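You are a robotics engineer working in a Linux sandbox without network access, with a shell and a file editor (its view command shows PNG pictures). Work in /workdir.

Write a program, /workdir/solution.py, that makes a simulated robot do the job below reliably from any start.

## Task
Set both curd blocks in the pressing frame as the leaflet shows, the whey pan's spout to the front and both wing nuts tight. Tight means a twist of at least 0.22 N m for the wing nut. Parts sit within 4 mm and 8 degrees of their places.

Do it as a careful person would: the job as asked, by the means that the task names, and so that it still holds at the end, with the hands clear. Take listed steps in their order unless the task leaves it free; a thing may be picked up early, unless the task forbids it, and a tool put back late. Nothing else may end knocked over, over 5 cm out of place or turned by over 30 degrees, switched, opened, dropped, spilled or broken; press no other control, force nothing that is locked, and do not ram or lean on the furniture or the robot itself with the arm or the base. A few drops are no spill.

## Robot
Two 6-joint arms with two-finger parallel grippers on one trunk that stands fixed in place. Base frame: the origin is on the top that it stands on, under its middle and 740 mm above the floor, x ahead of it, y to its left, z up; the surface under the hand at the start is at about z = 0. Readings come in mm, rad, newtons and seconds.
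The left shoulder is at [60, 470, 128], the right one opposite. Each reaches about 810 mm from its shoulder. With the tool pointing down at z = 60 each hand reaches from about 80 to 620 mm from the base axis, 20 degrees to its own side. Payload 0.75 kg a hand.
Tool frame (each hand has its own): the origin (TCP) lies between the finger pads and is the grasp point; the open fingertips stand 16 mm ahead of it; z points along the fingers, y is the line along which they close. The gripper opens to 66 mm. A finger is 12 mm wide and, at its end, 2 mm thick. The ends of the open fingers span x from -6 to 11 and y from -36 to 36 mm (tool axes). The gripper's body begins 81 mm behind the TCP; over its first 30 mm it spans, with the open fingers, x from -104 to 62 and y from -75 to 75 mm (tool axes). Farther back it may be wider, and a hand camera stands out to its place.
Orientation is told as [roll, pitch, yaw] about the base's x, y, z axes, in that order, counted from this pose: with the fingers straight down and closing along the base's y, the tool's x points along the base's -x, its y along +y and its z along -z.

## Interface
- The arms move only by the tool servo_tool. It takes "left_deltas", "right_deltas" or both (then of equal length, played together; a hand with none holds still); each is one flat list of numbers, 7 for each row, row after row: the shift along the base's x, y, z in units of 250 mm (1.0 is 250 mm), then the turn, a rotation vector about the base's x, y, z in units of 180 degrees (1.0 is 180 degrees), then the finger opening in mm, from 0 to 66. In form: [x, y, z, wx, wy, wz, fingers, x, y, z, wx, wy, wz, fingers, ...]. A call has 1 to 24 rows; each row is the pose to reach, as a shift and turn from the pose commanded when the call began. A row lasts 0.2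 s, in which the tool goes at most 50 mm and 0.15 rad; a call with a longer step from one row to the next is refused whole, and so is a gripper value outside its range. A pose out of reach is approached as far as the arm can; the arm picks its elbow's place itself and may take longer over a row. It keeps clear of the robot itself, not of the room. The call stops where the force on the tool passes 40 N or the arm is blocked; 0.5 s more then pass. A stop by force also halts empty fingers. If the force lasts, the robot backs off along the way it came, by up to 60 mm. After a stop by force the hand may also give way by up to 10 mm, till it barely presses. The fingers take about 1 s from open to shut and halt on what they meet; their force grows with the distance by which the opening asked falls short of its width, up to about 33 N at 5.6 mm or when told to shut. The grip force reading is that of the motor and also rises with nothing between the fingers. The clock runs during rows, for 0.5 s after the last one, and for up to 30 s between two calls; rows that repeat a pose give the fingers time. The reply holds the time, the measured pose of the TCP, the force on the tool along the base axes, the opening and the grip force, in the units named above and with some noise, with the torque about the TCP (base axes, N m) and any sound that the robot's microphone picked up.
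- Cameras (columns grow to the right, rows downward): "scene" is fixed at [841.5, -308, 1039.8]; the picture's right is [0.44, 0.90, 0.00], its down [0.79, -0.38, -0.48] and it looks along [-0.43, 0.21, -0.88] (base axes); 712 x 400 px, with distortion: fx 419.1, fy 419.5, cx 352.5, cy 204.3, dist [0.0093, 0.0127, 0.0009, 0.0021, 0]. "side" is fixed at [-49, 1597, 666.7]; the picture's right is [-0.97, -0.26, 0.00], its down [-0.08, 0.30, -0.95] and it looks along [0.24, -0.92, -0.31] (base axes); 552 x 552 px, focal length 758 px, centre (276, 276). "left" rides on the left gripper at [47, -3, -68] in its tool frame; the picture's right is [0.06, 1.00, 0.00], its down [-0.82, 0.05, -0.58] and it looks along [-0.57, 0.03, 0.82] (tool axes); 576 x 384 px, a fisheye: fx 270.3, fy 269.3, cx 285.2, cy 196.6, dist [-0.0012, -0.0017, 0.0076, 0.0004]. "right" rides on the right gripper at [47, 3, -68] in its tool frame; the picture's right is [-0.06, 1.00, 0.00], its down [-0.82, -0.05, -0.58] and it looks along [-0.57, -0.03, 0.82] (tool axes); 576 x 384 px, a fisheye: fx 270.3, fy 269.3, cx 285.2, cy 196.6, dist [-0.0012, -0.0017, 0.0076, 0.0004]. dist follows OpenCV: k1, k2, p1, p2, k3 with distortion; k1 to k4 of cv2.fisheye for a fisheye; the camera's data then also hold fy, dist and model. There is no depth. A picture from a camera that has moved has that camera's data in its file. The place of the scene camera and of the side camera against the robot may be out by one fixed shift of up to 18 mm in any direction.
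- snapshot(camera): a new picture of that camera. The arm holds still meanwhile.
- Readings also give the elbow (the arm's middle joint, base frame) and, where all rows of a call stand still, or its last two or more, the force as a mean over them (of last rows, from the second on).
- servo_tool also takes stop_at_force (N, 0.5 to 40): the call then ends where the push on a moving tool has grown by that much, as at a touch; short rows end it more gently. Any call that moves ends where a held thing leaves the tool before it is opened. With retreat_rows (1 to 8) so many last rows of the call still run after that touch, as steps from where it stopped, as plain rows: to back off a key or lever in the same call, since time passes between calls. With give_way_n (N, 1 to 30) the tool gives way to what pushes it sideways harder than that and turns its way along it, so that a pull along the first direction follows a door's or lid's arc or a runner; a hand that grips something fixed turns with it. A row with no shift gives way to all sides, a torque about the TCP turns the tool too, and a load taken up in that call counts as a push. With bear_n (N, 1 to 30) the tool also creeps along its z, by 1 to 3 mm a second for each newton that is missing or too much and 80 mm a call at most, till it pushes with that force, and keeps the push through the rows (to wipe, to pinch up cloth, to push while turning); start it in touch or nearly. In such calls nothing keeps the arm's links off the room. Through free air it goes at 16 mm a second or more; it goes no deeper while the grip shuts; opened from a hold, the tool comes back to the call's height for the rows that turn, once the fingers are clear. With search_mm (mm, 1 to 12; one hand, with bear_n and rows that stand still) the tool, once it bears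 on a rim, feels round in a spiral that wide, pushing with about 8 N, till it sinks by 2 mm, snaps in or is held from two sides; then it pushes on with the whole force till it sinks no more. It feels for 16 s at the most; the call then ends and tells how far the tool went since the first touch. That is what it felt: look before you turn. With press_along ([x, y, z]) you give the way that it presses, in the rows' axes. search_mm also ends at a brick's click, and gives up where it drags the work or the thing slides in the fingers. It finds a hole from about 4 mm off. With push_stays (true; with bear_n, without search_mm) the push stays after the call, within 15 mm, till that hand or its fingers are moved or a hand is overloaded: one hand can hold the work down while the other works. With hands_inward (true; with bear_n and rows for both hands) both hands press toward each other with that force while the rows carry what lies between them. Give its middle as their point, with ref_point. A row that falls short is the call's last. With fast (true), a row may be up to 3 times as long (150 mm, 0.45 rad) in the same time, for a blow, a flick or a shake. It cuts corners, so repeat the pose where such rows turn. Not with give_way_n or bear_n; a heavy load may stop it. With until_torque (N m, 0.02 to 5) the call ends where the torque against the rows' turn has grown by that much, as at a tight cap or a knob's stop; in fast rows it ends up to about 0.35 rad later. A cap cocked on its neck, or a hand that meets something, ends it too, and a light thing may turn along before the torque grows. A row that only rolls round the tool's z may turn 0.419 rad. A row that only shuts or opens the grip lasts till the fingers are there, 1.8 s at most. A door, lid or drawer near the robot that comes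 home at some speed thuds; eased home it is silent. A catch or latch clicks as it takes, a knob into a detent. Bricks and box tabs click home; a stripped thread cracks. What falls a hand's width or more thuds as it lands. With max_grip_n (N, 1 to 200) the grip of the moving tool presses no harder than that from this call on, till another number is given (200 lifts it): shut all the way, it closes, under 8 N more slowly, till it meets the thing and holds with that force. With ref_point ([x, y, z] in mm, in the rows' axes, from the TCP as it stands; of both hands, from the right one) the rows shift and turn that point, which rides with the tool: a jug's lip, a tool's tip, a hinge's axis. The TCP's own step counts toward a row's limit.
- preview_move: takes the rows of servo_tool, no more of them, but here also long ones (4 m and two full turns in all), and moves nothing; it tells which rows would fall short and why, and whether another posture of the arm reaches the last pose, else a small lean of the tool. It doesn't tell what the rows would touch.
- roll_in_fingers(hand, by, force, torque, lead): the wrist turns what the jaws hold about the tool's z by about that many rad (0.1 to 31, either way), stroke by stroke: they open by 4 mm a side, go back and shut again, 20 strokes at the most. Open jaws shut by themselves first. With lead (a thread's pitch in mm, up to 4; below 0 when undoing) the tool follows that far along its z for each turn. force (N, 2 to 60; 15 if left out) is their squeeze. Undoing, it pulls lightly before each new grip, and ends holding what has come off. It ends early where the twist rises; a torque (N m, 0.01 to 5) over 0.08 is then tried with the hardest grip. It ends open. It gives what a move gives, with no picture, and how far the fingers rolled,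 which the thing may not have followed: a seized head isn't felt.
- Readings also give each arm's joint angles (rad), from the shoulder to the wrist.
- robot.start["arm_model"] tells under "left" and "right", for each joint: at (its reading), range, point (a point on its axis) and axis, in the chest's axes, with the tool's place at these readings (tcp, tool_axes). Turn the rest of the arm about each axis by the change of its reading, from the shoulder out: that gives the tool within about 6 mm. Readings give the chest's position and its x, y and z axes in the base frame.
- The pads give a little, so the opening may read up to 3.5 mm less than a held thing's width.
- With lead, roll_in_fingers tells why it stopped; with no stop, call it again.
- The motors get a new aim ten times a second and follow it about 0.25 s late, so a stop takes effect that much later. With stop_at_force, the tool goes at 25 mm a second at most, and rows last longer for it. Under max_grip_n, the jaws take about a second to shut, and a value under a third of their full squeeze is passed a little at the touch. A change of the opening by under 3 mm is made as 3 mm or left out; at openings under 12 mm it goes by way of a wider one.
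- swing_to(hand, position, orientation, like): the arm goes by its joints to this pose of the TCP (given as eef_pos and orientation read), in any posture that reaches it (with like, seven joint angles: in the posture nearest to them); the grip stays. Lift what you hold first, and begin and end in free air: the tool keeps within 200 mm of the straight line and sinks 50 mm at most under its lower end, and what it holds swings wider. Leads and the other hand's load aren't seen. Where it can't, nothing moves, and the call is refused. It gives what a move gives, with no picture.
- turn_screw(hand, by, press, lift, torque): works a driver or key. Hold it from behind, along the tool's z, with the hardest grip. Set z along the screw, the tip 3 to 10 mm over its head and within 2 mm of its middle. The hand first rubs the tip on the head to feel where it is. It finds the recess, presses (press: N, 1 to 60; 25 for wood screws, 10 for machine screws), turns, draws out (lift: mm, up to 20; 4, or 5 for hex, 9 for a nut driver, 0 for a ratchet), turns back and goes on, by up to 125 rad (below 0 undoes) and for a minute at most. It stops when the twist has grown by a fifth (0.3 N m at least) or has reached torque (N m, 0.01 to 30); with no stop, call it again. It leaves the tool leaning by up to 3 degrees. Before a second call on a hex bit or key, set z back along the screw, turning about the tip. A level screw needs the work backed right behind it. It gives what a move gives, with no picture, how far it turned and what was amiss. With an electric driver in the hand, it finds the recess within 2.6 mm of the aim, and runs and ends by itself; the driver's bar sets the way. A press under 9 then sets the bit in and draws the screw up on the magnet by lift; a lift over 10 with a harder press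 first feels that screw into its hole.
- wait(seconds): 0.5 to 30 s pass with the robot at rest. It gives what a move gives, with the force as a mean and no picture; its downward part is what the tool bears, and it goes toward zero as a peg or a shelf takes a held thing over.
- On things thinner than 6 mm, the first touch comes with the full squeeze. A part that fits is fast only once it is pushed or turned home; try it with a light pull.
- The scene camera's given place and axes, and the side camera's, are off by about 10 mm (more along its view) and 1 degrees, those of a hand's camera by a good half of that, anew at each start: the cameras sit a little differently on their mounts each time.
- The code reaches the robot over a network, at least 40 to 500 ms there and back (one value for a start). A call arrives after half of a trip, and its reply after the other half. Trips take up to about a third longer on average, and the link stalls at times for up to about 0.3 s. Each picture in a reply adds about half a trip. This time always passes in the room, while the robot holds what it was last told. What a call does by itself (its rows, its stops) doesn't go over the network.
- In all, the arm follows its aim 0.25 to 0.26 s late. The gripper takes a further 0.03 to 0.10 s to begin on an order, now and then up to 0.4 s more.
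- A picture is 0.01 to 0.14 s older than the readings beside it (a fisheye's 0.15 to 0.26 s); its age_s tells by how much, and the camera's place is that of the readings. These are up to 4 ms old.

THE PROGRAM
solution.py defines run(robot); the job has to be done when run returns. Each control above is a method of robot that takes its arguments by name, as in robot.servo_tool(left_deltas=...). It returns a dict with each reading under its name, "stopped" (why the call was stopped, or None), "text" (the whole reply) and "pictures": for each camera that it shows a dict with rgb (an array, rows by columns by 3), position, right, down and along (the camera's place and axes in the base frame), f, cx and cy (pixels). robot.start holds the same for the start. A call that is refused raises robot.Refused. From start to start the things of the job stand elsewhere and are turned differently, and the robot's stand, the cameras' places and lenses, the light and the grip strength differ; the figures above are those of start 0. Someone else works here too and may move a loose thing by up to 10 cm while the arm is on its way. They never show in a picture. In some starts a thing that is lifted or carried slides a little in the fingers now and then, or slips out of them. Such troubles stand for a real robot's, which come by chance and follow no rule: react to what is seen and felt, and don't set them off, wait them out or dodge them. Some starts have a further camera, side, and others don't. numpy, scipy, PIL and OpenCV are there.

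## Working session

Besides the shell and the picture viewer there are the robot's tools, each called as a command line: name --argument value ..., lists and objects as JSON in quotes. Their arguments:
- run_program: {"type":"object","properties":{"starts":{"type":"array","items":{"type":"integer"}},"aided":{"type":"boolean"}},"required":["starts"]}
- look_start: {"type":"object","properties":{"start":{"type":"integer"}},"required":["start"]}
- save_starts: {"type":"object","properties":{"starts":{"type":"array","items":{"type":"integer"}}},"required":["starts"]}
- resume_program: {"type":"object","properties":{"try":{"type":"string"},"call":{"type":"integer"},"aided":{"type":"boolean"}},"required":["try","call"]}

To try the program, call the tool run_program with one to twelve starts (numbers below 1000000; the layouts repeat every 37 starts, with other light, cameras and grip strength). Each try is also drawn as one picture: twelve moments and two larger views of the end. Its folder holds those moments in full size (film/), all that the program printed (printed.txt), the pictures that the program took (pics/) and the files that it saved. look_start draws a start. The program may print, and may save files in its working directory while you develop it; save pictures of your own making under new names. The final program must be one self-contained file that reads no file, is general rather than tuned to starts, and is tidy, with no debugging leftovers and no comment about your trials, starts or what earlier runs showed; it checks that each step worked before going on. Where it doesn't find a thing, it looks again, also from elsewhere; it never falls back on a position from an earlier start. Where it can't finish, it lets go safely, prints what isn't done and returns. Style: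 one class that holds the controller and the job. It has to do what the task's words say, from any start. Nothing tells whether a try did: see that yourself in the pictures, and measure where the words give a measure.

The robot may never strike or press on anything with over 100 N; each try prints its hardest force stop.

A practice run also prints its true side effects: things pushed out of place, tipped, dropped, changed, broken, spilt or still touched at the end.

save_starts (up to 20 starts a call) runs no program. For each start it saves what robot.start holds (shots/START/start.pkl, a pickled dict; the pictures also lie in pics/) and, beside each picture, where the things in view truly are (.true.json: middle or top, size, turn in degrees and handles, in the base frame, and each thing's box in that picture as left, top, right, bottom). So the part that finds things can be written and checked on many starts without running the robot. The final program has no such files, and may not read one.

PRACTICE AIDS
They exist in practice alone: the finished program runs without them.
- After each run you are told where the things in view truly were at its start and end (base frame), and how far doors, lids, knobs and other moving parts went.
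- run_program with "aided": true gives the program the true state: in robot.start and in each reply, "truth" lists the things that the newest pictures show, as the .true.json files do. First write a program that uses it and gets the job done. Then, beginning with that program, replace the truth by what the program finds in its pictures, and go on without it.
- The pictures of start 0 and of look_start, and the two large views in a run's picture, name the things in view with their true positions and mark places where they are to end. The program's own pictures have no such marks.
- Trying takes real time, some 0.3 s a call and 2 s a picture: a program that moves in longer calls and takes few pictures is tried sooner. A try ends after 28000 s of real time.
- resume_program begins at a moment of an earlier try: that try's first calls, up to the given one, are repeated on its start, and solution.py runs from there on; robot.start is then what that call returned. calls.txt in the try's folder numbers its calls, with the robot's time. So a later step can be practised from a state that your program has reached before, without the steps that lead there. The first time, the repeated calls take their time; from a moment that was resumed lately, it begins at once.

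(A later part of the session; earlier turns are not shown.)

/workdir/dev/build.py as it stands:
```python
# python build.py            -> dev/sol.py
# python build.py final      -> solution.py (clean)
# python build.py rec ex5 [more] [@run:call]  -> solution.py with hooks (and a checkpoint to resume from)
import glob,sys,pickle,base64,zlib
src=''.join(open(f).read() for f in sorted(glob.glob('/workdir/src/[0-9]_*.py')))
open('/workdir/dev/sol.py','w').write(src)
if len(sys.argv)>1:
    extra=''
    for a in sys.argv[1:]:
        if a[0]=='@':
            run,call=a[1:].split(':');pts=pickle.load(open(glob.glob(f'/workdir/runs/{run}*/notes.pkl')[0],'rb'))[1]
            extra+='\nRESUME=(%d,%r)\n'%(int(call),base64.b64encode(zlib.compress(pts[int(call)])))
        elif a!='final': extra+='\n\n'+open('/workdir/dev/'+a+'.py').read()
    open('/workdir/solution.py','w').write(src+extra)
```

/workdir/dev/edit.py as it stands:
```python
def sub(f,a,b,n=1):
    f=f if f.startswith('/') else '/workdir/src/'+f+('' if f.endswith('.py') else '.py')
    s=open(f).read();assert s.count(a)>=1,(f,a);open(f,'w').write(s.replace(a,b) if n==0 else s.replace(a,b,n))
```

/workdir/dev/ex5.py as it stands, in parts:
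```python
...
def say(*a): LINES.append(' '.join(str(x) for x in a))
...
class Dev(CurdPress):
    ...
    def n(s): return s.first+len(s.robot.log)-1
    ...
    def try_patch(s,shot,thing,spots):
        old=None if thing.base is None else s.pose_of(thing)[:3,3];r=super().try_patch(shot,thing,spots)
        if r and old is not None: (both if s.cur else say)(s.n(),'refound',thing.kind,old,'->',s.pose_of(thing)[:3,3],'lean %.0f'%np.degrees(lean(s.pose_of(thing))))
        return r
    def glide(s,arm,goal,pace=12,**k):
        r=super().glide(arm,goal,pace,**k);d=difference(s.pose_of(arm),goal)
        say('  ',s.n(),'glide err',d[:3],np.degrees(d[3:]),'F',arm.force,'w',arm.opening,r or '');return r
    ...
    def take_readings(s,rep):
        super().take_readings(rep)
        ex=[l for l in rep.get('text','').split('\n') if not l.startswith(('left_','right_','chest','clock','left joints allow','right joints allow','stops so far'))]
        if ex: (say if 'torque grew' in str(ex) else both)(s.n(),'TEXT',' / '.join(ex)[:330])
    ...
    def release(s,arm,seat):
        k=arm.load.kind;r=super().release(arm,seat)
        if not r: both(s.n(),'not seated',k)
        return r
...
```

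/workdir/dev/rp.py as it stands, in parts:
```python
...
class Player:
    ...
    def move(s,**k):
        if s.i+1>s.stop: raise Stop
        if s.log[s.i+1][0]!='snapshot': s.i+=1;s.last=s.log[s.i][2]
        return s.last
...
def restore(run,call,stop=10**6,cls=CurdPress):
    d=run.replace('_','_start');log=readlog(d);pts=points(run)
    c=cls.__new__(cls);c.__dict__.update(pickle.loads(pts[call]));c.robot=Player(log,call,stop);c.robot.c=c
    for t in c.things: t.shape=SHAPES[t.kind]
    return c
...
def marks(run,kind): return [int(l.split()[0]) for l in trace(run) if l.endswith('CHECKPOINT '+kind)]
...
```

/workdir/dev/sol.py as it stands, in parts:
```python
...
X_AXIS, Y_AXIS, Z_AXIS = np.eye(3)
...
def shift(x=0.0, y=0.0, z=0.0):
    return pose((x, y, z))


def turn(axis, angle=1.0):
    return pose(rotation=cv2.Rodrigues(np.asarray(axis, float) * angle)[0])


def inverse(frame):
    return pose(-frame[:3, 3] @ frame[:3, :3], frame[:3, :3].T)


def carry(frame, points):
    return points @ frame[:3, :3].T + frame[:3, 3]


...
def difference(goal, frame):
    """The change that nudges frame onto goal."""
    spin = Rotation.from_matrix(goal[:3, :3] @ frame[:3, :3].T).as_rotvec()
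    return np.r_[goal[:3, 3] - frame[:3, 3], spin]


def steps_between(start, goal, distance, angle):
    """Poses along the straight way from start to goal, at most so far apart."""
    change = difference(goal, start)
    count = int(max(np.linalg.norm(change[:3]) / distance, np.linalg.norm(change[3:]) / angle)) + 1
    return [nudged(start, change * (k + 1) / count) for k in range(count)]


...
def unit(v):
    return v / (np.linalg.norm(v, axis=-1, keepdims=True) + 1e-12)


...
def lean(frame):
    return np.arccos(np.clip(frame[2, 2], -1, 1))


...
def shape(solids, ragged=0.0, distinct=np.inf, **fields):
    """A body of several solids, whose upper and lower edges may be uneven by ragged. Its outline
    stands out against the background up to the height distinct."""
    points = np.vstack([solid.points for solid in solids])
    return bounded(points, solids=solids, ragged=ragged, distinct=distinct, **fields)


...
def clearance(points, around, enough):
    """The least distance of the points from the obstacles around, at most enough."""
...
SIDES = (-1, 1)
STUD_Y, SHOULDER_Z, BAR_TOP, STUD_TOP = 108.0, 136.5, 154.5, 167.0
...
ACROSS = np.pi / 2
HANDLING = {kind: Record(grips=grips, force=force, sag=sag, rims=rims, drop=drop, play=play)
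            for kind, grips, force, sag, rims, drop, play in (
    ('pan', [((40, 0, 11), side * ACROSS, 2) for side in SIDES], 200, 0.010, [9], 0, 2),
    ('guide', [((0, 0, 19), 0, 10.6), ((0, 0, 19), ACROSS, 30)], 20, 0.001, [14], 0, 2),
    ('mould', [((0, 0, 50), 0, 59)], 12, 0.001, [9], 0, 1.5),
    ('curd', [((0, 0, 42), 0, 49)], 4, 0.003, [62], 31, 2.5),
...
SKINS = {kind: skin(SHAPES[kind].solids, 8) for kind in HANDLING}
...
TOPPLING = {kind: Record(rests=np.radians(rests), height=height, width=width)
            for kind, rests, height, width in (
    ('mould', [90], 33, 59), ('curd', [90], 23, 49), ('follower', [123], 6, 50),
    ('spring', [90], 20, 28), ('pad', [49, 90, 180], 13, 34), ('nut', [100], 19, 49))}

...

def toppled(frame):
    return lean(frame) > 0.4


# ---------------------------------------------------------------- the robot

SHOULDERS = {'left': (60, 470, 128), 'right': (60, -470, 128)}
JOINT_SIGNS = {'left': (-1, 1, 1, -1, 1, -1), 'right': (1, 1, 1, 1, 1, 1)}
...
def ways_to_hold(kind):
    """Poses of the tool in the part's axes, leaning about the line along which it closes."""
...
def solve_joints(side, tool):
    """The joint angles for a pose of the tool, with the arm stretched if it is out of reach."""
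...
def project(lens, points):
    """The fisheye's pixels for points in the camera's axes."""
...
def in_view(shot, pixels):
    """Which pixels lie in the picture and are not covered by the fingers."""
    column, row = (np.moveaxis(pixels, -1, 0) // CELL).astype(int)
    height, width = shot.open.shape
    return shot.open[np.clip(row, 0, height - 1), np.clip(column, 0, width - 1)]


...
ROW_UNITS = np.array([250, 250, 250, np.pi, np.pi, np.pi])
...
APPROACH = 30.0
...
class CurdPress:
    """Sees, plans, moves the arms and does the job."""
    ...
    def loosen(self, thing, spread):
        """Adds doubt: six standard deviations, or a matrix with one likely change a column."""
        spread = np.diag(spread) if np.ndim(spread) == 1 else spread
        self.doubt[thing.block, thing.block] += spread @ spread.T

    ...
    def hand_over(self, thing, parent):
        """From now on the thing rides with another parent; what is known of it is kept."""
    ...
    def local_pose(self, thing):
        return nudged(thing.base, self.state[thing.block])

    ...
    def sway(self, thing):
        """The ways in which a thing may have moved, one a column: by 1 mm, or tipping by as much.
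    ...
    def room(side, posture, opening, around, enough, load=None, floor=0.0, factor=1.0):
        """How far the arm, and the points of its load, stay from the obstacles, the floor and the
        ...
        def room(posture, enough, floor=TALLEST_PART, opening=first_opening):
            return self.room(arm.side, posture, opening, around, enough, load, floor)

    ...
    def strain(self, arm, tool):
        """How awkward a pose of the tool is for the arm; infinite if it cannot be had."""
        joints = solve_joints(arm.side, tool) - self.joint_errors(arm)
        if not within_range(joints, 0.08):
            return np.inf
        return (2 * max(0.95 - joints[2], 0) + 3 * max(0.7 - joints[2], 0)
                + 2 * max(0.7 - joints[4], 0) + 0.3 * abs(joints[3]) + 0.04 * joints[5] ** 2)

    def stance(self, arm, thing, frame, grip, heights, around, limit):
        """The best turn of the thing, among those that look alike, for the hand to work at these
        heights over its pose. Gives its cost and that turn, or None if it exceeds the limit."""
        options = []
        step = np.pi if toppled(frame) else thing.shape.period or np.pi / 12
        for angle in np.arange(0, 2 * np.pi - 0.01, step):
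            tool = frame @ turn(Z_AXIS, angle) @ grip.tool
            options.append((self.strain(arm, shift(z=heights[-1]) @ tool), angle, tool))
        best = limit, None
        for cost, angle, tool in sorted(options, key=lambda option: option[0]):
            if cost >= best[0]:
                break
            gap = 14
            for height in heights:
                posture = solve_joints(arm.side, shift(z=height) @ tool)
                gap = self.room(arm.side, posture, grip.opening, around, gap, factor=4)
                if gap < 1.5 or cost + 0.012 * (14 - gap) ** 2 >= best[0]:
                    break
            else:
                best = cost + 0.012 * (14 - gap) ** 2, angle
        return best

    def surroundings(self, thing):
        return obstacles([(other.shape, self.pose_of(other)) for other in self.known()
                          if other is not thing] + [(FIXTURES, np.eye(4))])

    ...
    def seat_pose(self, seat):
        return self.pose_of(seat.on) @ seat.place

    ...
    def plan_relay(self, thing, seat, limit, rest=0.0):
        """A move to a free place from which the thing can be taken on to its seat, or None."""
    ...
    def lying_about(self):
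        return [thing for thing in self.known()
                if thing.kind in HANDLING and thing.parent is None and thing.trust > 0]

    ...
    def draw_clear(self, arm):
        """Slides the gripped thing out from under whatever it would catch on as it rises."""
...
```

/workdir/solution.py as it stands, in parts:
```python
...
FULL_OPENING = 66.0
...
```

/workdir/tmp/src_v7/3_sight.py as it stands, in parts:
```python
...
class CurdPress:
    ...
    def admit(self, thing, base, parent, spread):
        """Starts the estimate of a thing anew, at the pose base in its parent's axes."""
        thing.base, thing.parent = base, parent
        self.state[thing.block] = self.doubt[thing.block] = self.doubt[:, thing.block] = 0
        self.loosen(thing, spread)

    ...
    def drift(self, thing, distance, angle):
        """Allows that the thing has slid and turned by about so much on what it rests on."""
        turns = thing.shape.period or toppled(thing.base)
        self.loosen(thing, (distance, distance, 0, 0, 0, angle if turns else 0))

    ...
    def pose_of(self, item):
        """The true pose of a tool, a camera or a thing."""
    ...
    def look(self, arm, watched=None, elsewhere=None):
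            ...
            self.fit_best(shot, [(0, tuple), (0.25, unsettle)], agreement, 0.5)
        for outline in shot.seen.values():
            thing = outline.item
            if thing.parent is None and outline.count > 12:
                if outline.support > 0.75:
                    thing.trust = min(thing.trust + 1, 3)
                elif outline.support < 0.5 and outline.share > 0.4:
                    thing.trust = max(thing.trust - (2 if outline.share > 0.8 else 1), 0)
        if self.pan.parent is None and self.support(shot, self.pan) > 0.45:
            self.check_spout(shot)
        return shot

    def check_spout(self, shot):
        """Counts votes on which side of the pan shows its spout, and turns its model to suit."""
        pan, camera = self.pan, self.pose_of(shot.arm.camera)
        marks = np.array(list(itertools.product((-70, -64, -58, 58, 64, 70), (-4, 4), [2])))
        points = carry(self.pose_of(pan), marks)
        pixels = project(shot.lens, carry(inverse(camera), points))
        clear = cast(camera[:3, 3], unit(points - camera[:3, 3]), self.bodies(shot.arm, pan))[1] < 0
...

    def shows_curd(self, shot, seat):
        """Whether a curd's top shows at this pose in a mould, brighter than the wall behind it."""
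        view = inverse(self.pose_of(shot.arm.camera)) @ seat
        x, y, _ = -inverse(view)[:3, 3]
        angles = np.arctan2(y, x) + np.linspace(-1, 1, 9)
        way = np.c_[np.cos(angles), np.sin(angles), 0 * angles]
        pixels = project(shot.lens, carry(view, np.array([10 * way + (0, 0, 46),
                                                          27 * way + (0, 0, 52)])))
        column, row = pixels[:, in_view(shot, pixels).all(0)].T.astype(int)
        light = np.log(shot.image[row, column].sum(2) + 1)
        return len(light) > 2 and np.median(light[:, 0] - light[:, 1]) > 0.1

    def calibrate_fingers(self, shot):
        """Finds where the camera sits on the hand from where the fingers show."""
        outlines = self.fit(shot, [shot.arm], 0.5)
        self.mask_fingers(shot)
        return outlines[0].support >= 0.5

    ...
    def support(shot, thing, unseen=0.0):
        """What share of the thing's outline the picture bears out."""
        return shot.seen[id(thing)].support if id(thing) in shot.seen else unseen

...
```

```bash
cd /workdir/dev; cat > e2.py <<'E'
from edit import sub
# --- nut's rest, round things upside down
sub('2_models',"('nut', [100], 19, 49)","('nut', [122], 19, 49)")
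sub('2_models','''def toppled(frame):
    return lean(frame) > 0.4
''','''def toppled(frame):
    return lean(frame) > 0.4


def on_its_side(frame):
    return np.sin(lean(frame)) > 0.4
''')
sub('5_plan' if 0 else '5_plan',"step = np.pi if toppled(frame) else","step = np.pi if on_its_side(frame) else")
sub('3_sight',"turns = thing.shape.period or toppled(thing.base)","turns = thing.shape.period or on_its_side(thing.base)")
# --- which end of a mould is open
s=open('/workdir/src/3_sight.py').read()
a=s.index('    def shows_curd');b=s.index('    def calibrate_fingers')
s=s[:a]+'''    def shading(self, shot, frame, first, second):
        """How much brighter, as a logarithm, one arc about the frame's z is than another, or nan
        if they are out of view. Each has a radius and a height, and lies on the camera's side."""
        view = inverse(self.pose_of(shot.arm.camera)) @ frame
        x, y, _ = inverse(view)[:3, 3]
        angles = np.arctan2(y, x) + np.linspace(-1, 1, 9)
        arcs = [np.c_[radius * np.cos(angles), radius * np.sin(angles), np.full(9, height)]
                for radius, height in (first, second)]
        pixels = project(shot.lens, carry(view, np.array(arcs)))
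        column, row = pixels[:, in_view(shot, pixels).all(0)].T.astype(int)
        light = np.log(shot.image[row, column].sum(2) + 1)
        return np.median(light[:, 0] - light[:, 1]) if len(light) > 2 else np.nan

    def shows_curd(self, shot, seat):
        """Whether a curd's top shows at this pose in a mould, brighter than the wall behind it."""
        return self.shading(shot, seat, (-10, 46), (-27, 52)) > 0.1

    def check_mouth(self, shot, mould):
        """A mould has the same outline either way up, but its open end is dark inside the rim.
        Turns its model over if the end that faces the camera is not as believed."""
        frame, height = self.pose_of(mould), 2 * mould.shape.middle[2]
        eye = carry(inverse(frame), self.pose_of(shot.arm.camera)[:3, 3])
        end = np.clip(eye[2], 0, height)
        way = eye - end * Z_AXIS
        if np.linalg.norm(way) < 220 and abs(unit(way)[2]) > 0.45:
            dark = self.shading(shot, frame, (28.2, end), (22, end))
            if dark < 0.15 if end else dark > 0.35:
                turned = frame @ shift(z=height) @ turn(Y_AXIS, np.pi)
                self.admit(mould, turned, None, (0, 0, 0.1, 0.002, 0.002, 0))
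                self.drift(mould, 1.5, 0.03)

'''+s[b:]
open('/workdir/src/3_sight.py','w').write(s)
sub('3_sight','''        if self.pan.parent is None and self.support(shot, self.pan) > 0.45:
            self.check_spout(shot)
        return shot
''','''        if self.pan.parent is None and self.support(shot, self.pan) > 0.45:
            self.check_spout(shot)
        self.check_moulds(shot)
        return shot

    def check_moulds(self, shot):
        for thing in self.lying_about():
            if thing.kind == 'mould' and thing.upset and self.support(shot, thing) > 0.7:
                self.check_mouth(shot, thing)
''')
E
grep -n "def shows_curd" -A12 ../src/3_sight.py; grep -n "def stance\|def lying_about" ../src/*.py
```

```text
461:    def shows_curd(self, shot, seat):
462-        """Whether a curd's top shows at this pose in a mould, brighter than the wall behind it."""
463-        view = inverse(self.pose_of(shot.arm.camera)) @ seat
464-        x, y, _ = -inverse(view)[:3, 3]
465-        angles = np.arctan2(y, x) + np.linspace(-1, 1, 9)
466-        way = np.c_[np.cos(angles), np.sin(angles), 0 * angles]
467-        pixels = project(shot.lens, carry(view, np.array([10 * way + (0, 0, 46),
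468-                                                          27 * way + (0, 0, 52)])))
469-        column, row = pixels[:, in_view(shot, pixels).all(0)].T.astype(int)
470-        light = np.log(shot.image[row, column].sum(2) + 1)
471-        return len(light) > 2 and np.median(light[:, 0] - light[:, 1]) > 0.1
472-
473-    def calibrate_fingers(self, shot):
../src/5_plan.py:80:    def stance(self, arm, thing, frame, grip, heights, around, limit):
../src/5_plan.py:163:    def lying_about(self):
```

```bash
cd /workdir/dev; cat >> e2.py <<'E'
sub('3_sight',"trust=-1, fallen=False, tight=False, votes=0, failures=[])","trust=-1, fallen=False, upset=False, tight=False, votes=0,\n                              failures=[])")
sub('3_sight','''                    tried.add((thing.kind, thing.fallen))
''','''                    tried.add((thing.kind, thing.fallen))
        self.check_moulds(shot)
''')
sub('6_skills',"        thing.trust, thing.fallen = 0, thing.kind in TOPPLING\n","        thing.trust = 0\n        thing.fallen = thing.upset = thing.kind in TOPPLING\n")
sub('8_job',"                thing.fallen = thing.fallen or thing.kind in TOPPLING and len(thing.failures) > 1\n","                if thing.kind in TOPPLING and len(thing.failures) > 1:\n                    thing.fallen = thing.upset = True\n")
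# --- dragging the bar
sub('2_models','def ways_to_hold(kind):','def ways_to_hold(kind, holds):')
sub('2_models','enumerate(HANDLING[kind].grips):','enumerate(holds):')
sub('2_models',"GRIPS = {kind: ways_to_hold(kind) for kind in HANDLING}\n","""GRIPS = {kind: ways_to_hold(kind, HANDLING[kind].grips) for kind in HANDLING}
DRAGGING_GRIPS = ways_to_hold('bar', [((0, side * y, 10), ACROSS, 36)
                                      for y in (45, 80, 112) for side in SIDES])
""")
sub('5_plan','''    def plan_move(self, thing, source, seat, limit=5.0):
        """The cheapest arm and grip that take the thing from a pose to a seat, or None.
        Those that have failed with this thing before cost more."""
''','''    @staticmethod
    def grip_cost(thing, grip, arm):
        """Arms and grips that have failed with this thing before cost more."""
        failed = [plan.grip is grip for plan in thing.failures if plan.arm is arm]
        return grip.cost + min(0.2 * len(failed), 0.8) + 0.4 * sum(failed)

    def plan_move(self, thing, source, seat, limit=5.0):
        """The cheapest arm and grip that take the thing from a pose to a seat, or None."""
''')
sub('5_plan','''            failed = [plan.grip is grip for plan in thing.failures if plan.arm is arm]
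            base = grip.cost + min(0.2 * len(failed), 0.8) + 0.4 * sum(failed)
            target = self.seat_pose(seat)
''','''            base, target = self.grip_cost(thing, grip, arm), self.seat_pose(seat)
''')
sub('5_plan',"seat=seat, cost=limit)","seat=seat, cost=limit, way=None)")
sub('5_plan','''    def lying_about(self):''','''    def plan_drag(self, bar, seat):
        """A move that slides the bar, held near one end, to where its middle can be taken."""
        source, around, plans = self.pose_of(bar), self.surroundings(bar), []
        for grip, arm in itertools.product(DRAGGING_GRIPS, self.arms):
            cost, start = self.stance(arm, bar, source, grip, (0, 15, APPROACH), around, 5)
            if start is not None:
                plans.append(Record(thing=bar, arm=arm, grip=grip, start=start,
                                    cost=cost + self.grip_cost(bar, grip, arm)))

        def slides_freely(plan):
            first = source @ turn(Z_AXIS, plan.start) @ plan.grip.tool
            tools = steps_between(first, shift(*plan.way) @ first, 20, 1)
            load = carry(inverse(plan.grip.tool), SKINS['bar'])
            return all(self.strain(plan.arm, tool) < 3 and self.room(
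                plan.arm.side, solve_joints(plan.arm.side, tool), plan.grip.opening, around, 4,
                load, floor=-50) >= 4 for tool in tools + [shift(z=APPROACH) @ tools[-1]])

        for length, angle in itertools.product((25, 50, 100, 150, 200), np.arange(8) * np.pi / 4):
            way = source[:3, :3] @ (length * np.cos(angle), length * np.sin(angle), 0)
            stop = Record(on=None, place=shift(*way) @ source, play=8)
            if plans and self.plan_move(bar, stop.place, seat, 3.0):
                for plan in sorted(plans, key=lambda plan: plan.cost):
                    plan.way, plan.seat = way, stop
                    if slides_freely(plan):
                        return plan
        return None

    def lying_about(self):''')
sub('5_plan','''                        or self.plan_relay(thing, seat, 8.0, -angle))
        return best
''','''                        or self.plan_relay(thing, seat, 8.0, -angle))
            elif thing.kind == 'bar':
                best = best or self.plan_drag(thing, seat)
        return best
''')
sub('6_skills','''    def take(self, plan):
        """Picks the thing up; False if it is not as planned, or the grip misses it or lets it
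        slide, in which case it is put back."""
''','''    def grasp(self, plan):
        """Shuts the fingers on the thing; False if it is not as planned or the grip misses it."""
''')
sub('6_skills','''        origin = Record(on=thing.parent, place=self.local_pose(thing), play=8)
        self.hand_over(thing, arm)''','''        plan.origin = Record(on=thing.parent, place=self.local_pose(thing), play=8)
        self.hand_over(thing, arm)''')
sub('6_skills','''        self.loosen(thing, self.sway(thing))
        if origin.on is None:
            self.draw_clear(arm)
''','''        self.loosen(thing, self.sway(thing))
        return True

    def drag(self, plan):
        """Slides the thing along the table by the plan's way; True if it has got there."""
        if not self.grasp(plan):
            return False
        self.glide(plan.arm, shift(*plan.way) @ self.pose_of(plan.arm), 6, hold=2, touching=True)
        return self.release(plan.arm, plan.seat)

    def take(self, plan):
        """Picks the thing up; False if that fails. If it slides in the fingers it is put back."""
        if not self.grasp(plan):
            return False
        arm, thing, grip, origin = plan.arm, plan.thing, plan.grip, plan.origin
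        if origin.on is None:
            self.draw_clear(arm)
''')
sub('6_skills',"min(expected[2, 3] - self.pose_of(thing)[2, 3], 0)","min(self.seat_pose(origin)[2, 3] - self.pose_of(thing)[2, 3], 0)")
sub('8_job','''            if not self.take(plan):
''','''            if plan.way is not None:
                return self.drag(plan)
            if not self.take(plan):
''')
sub('8_job',"for _ in range(14):","for _ in range(20):")
E
python e2.py && python build.py && cat > ex16.py <<'E'
# drops parts on their way, as a test of the recoveries
DROP_P=0.6
class Dev(Dev):
    armed=False
    def put(s,plan):
        t=plan.thing
        if not hasattr(s,'rng'): s.rng=np.random.default_rng(int(abs(s.pose_of(s.frame)[:2,3]).sum()*1e3)%99991)
        if not hasattr(t,'drawn'):
            t.drawn=True;s.armed=s.rng.random()<DROP_P*(0.4 if t.kind in('pan','guide','bar') else 1)
        return super().put(plan)
    def command(s,arm,aims,opening,**k):
        if not(s.armed and arm.load and opening==0 and len(aims)>8): return super().command(arm,aims,opening,**k)
        s.armed=False;V=inverse(s.pose_of(s.frame));ok=[]
        for i,a in enumerate(aims[:-3]):
            x,y,z=carry(V,aims[min(i+1,len(aims)-1)][:3,3])
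            if max(abs(x)-60,abs(y)-135)<30 and i>3: break
            ok.append(i)
        i=ok[int(s.rng.integers(min(3,len(ok)-1),len(ok)))]
        j=max(i-18,0)
        if j: super().command(arm,aims[:j],opening,**k)
        rows=[np.r_[difference(a,arm.aim)/ROW_UNITS,0 if j+n<i else min(arm.opening+14,66)] for n,a in enumerate(aims[j:i+4])]
        s.take_readings(s.robot.servo_tool(**{arm.side+'_deltas':np.concatenate(rows).tolist()}));arm.aim=aims[j:i+4][-1];arm.fingers=min(arm.opening,66)
        say(s.n(),'DROP',arm.load.kind,s.pose_of(arm.load)[:3,3]);raise Slipped
    def shading(s,shot,frame,a,b):
        r=super().shading(shot,frame,a,b)
        if a[0]>0: say('  ',s.n(),'mouth end',a[1],'lean %.0f'%np.degrees(lean(frame)),'%.2f'%r)
        return r
E
cat > ex17.py <<'E'
# lays the bar close behind the frame first
class Dev(Dev):
    def assemble(s):
        rng=np.random.default_rng(int(abs(s.pose_of(s.frame)[:2,3]).sum()*1e3)%99991);bar=[t for t in s.things if t.kind=='bar'][0]
        for _ in range(30):
            place=s.pose_of(s.frame)@shift(78+rng.uniform(9,17),rng.uniform(-70,70))
            if clearance(carry(place,SKINS['bar']),s.surroundings(bar),8)<7: continue
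            plan=s.plan_move(bar,s.pose_of(bar),Record(on=None,place=place,rims=[0],drop=0,play=3,threaded=False),8)
            if plan and s.move(plan): say(s.n(),'BAR LAID',(inverse(s.pose_of(s.frame))@s.pose_of(bar))[:3,3]);break
        super().assemble()
E
cat >> ex5.py <<'E'
_drag=CurdPress.drag
def _say_drag(s,plan):
    s.cur=plan;say(s.n(),'DRAG',plan.arm.side,plan.way,'at',plan.grip.tool[:3,3],'cost %.1f'%plan.cost);r=_drag(s,plan);say(s.n(),'dragged',r,s.pose_of(plan.thing)[:3,3]);return r
Dev.drag=_say_drag
E
cat > t72.py <<'E'
from rp import *
import time
for run in ('045_81','043_85','043_87','043_123'):
  for gap,y in ((16,62),(12,0),(8,-30),(3,60)):
    c=restore(run,marks(run,'bar')[0]);bar=[t for t in c.things if t.kind=='bar'][0]
    for t in c.things: t.upset=False
    c.admit(bar,c.pose_of(c.frame)@shift(78+gap,y),None,np.zeros(6))
    h=HANDLING['bar'];seat=Record(on=c.frame,place=shift(z=SHOULDER_Z),rims=h.rims,drop=h.drop,play=h.play,threaded=False)
    t0=time.time();p=c.plan([bar],seat)
    print(run,c.pose_of(c.frame)[:2,3].round(),gap,y,p and (p.arm.side,p.way,p.seat.on is None,p.grip.tool[:3,3].round(),round(p.cost,1)),'%.1fs'%(time.time()-t0))
E
python t72.py
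```

```text
045_81 [370. -42.] 16 62 ('left', array([25.  ,  0.11, -0.04]), True, array([   0., -108.,   20.]), np.float64(0.4)) 1.1s
045_81 [370. -42.] 12 0 None 1.0s
045_81 [370. -42.] 8 -30 None 1.1s
045_81 [370. -42.] 3 60 ('left', array([25.  ,  0.11, -0.04]), True, array([   0., -108.,   20.]), np.float64(0.4)) 1.1s
043_85 [322.   7.] 16 62 ('left', array([25.  , -0.3 , -0.06]), True, array([   0., -108.,   20.]), np.float64(0.4)) 1.1s
043_85 [322.   7.] 12 0 None 1.0s
043_85 [322.   7.] 8 -30 None 1.0s
043_85 [322.   7.] 3 60 ('left', array([25.  , -0.3 , -0.06]), True, array([   0., -108.,   20.]), np.float64(0.4)) 1.1s
043_87 [369. -41.] 16 62 ('left', array([25.  , -0.08, -0.02]), True, array([   0., -108.,   20.]), np.float64(0.4)) 1.0s
043_87 [369. -41.] 12 0 None 1.0s
043_87 [369. -41.] 8 -30 None 1.0s
043_87 [369. -41.] 3 60 ('left', array([25.  , -0.08, -0.02]), True, array([   0., -108.,   20.]), np.float64(0.4)) 1.0s
043_123 [370. -39.] 16 62 ('left', array([25.  ,  0.25, -0.02]), True, array([   0., -108.,   20.]), np.float64(0.4)) 1.0s
043_123 [370. -39.] 12 0 None 1.0s
043_123 [370. -39.] 8 -30 None 1.0s
043_123 [370. -39.] 3 60 ('left', array([25.  ,  0.25, -0.02]), True, array([   0., -108.,   20.]), np.float64(0.4)) 1.1s
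```

```bash
cd /workdir/dev; python - <<'E'
from edit import sub
sub('2_models','def ways_to_hold(kind, holds):','def ways_to_hold(kind, holds, spare=15):')
sub('2_models','''        opening = min(width + 15, FULL_OPENING)
        hand =''','''        opening = min(width + spare, FULL_OPENING)
        hand =''')
sub('2_models',"""DRAGGING_GRIPS = ways_to_hold('bar', [((0, side * y, 10), ACROSS, 36)
                                      for y in (45, 80, 112) for side in SIDES])
""","""DRAGGING_GRIPS = ways_to_hold('bar', [((0, side * y, 16), ACROSS, 36)
                                      for y in (80, 118) for side in SIDES], spare=8)
""")
E
python build.py; sed -i 's/((16,62),(12,0),(8,-30),(3,60))/((16,62),(16,0),(13,0),(11,-30),(8,-30),(3,60),(3,-60))/; s/,.043_87.,.043_123.//' t72.py; python t72.py; python build.py rec ex5 ex16; grep -c "" ../solution.py
```

```text
045_81 [370. -42.] 16 62 ('left', array([25.  ,  0.11, -0.04]), True, array([   0., -114.,   26.]), np.float64(0.2)) 1.1s
045_81 [370. -42.] 16 0 ('right', array([25.  ,  0.11, -0.04]), True, array([   0., -114.,   26.]), np.float64(1.5)) 1.1s
045_81 [370. -42.] 13 0 ('left', array([25.  ,  0.11, -0.04]), True, array([  0., 124.,  25.]), np.float64(2.4)) 1.1s
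045_81 [370. -42.] 11 -30 ('right', array([25.  ,  0.11, -0.04]), True, array([   0., -116.,   26.]), np.float64(1.0)) 1.1s
045_81 [370. -42.] 8 -30 ('right', array([50.  ,  0.22, -0.09]), True, array([   0., -116.,   26.]), np.float64(1.1)) 1.2s
045_81 [370. -42.] 3 60 ('left', array([25.  ,  0.11, -0.04]), True, array([   0., -114.,   26.]), np.float64(0.2)) 1.1s
045_81 [370. -42.] 3 -60 ('right', array([25.  ,  0.11, -0.04]), True, array([   0., -114.,   26.]), np.float64(0.3)) 1.1s
043_85 [322.   7.] 16 62 ('left', array([25.  , -0.3 , -0.06]), True, array([   0., -114.,   26.]), np.float64(0.2)) 1.1s
043_85 [322.   7.] 16 0 ('left', array([25.  , -0.3 , -0.06]), True, array([   0., -114.,   26.]), np.float64(1.5)) 1.0s
043_85 [322.   7.] 13 0 ('right', array([25.  , -0.3 , -0.06]), True, array([  0., 124.,  25.]), np.float64(2.4)) 1.0s
043_85 [322.   7.] 11 -30 ('right', array([25.  , -0.3 , -0.06]), True, array([   0., -116.,   26.]), np.float64(0.9)) 1.1s
043_85 [322.   7.] 8 -30 ('right', array([25.  , -0.3 , -0.06]), True, array([   0., -116.,   26.]), np.float64(1.1)) 1.1s
043_85 [322.   7.] 3 60 ('left', array([25.  , -0.3 , -0.06]), True, array([   0., -114.,   26.]), np.float64(0.2)) 1.1s
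043_85 [322.   7.] 3 -60 ('right', array([25.  , -0.3 , -0.06]), True, array([   0., -114.,   26.]), np.float64(0.2)) 1.1s
2290
```

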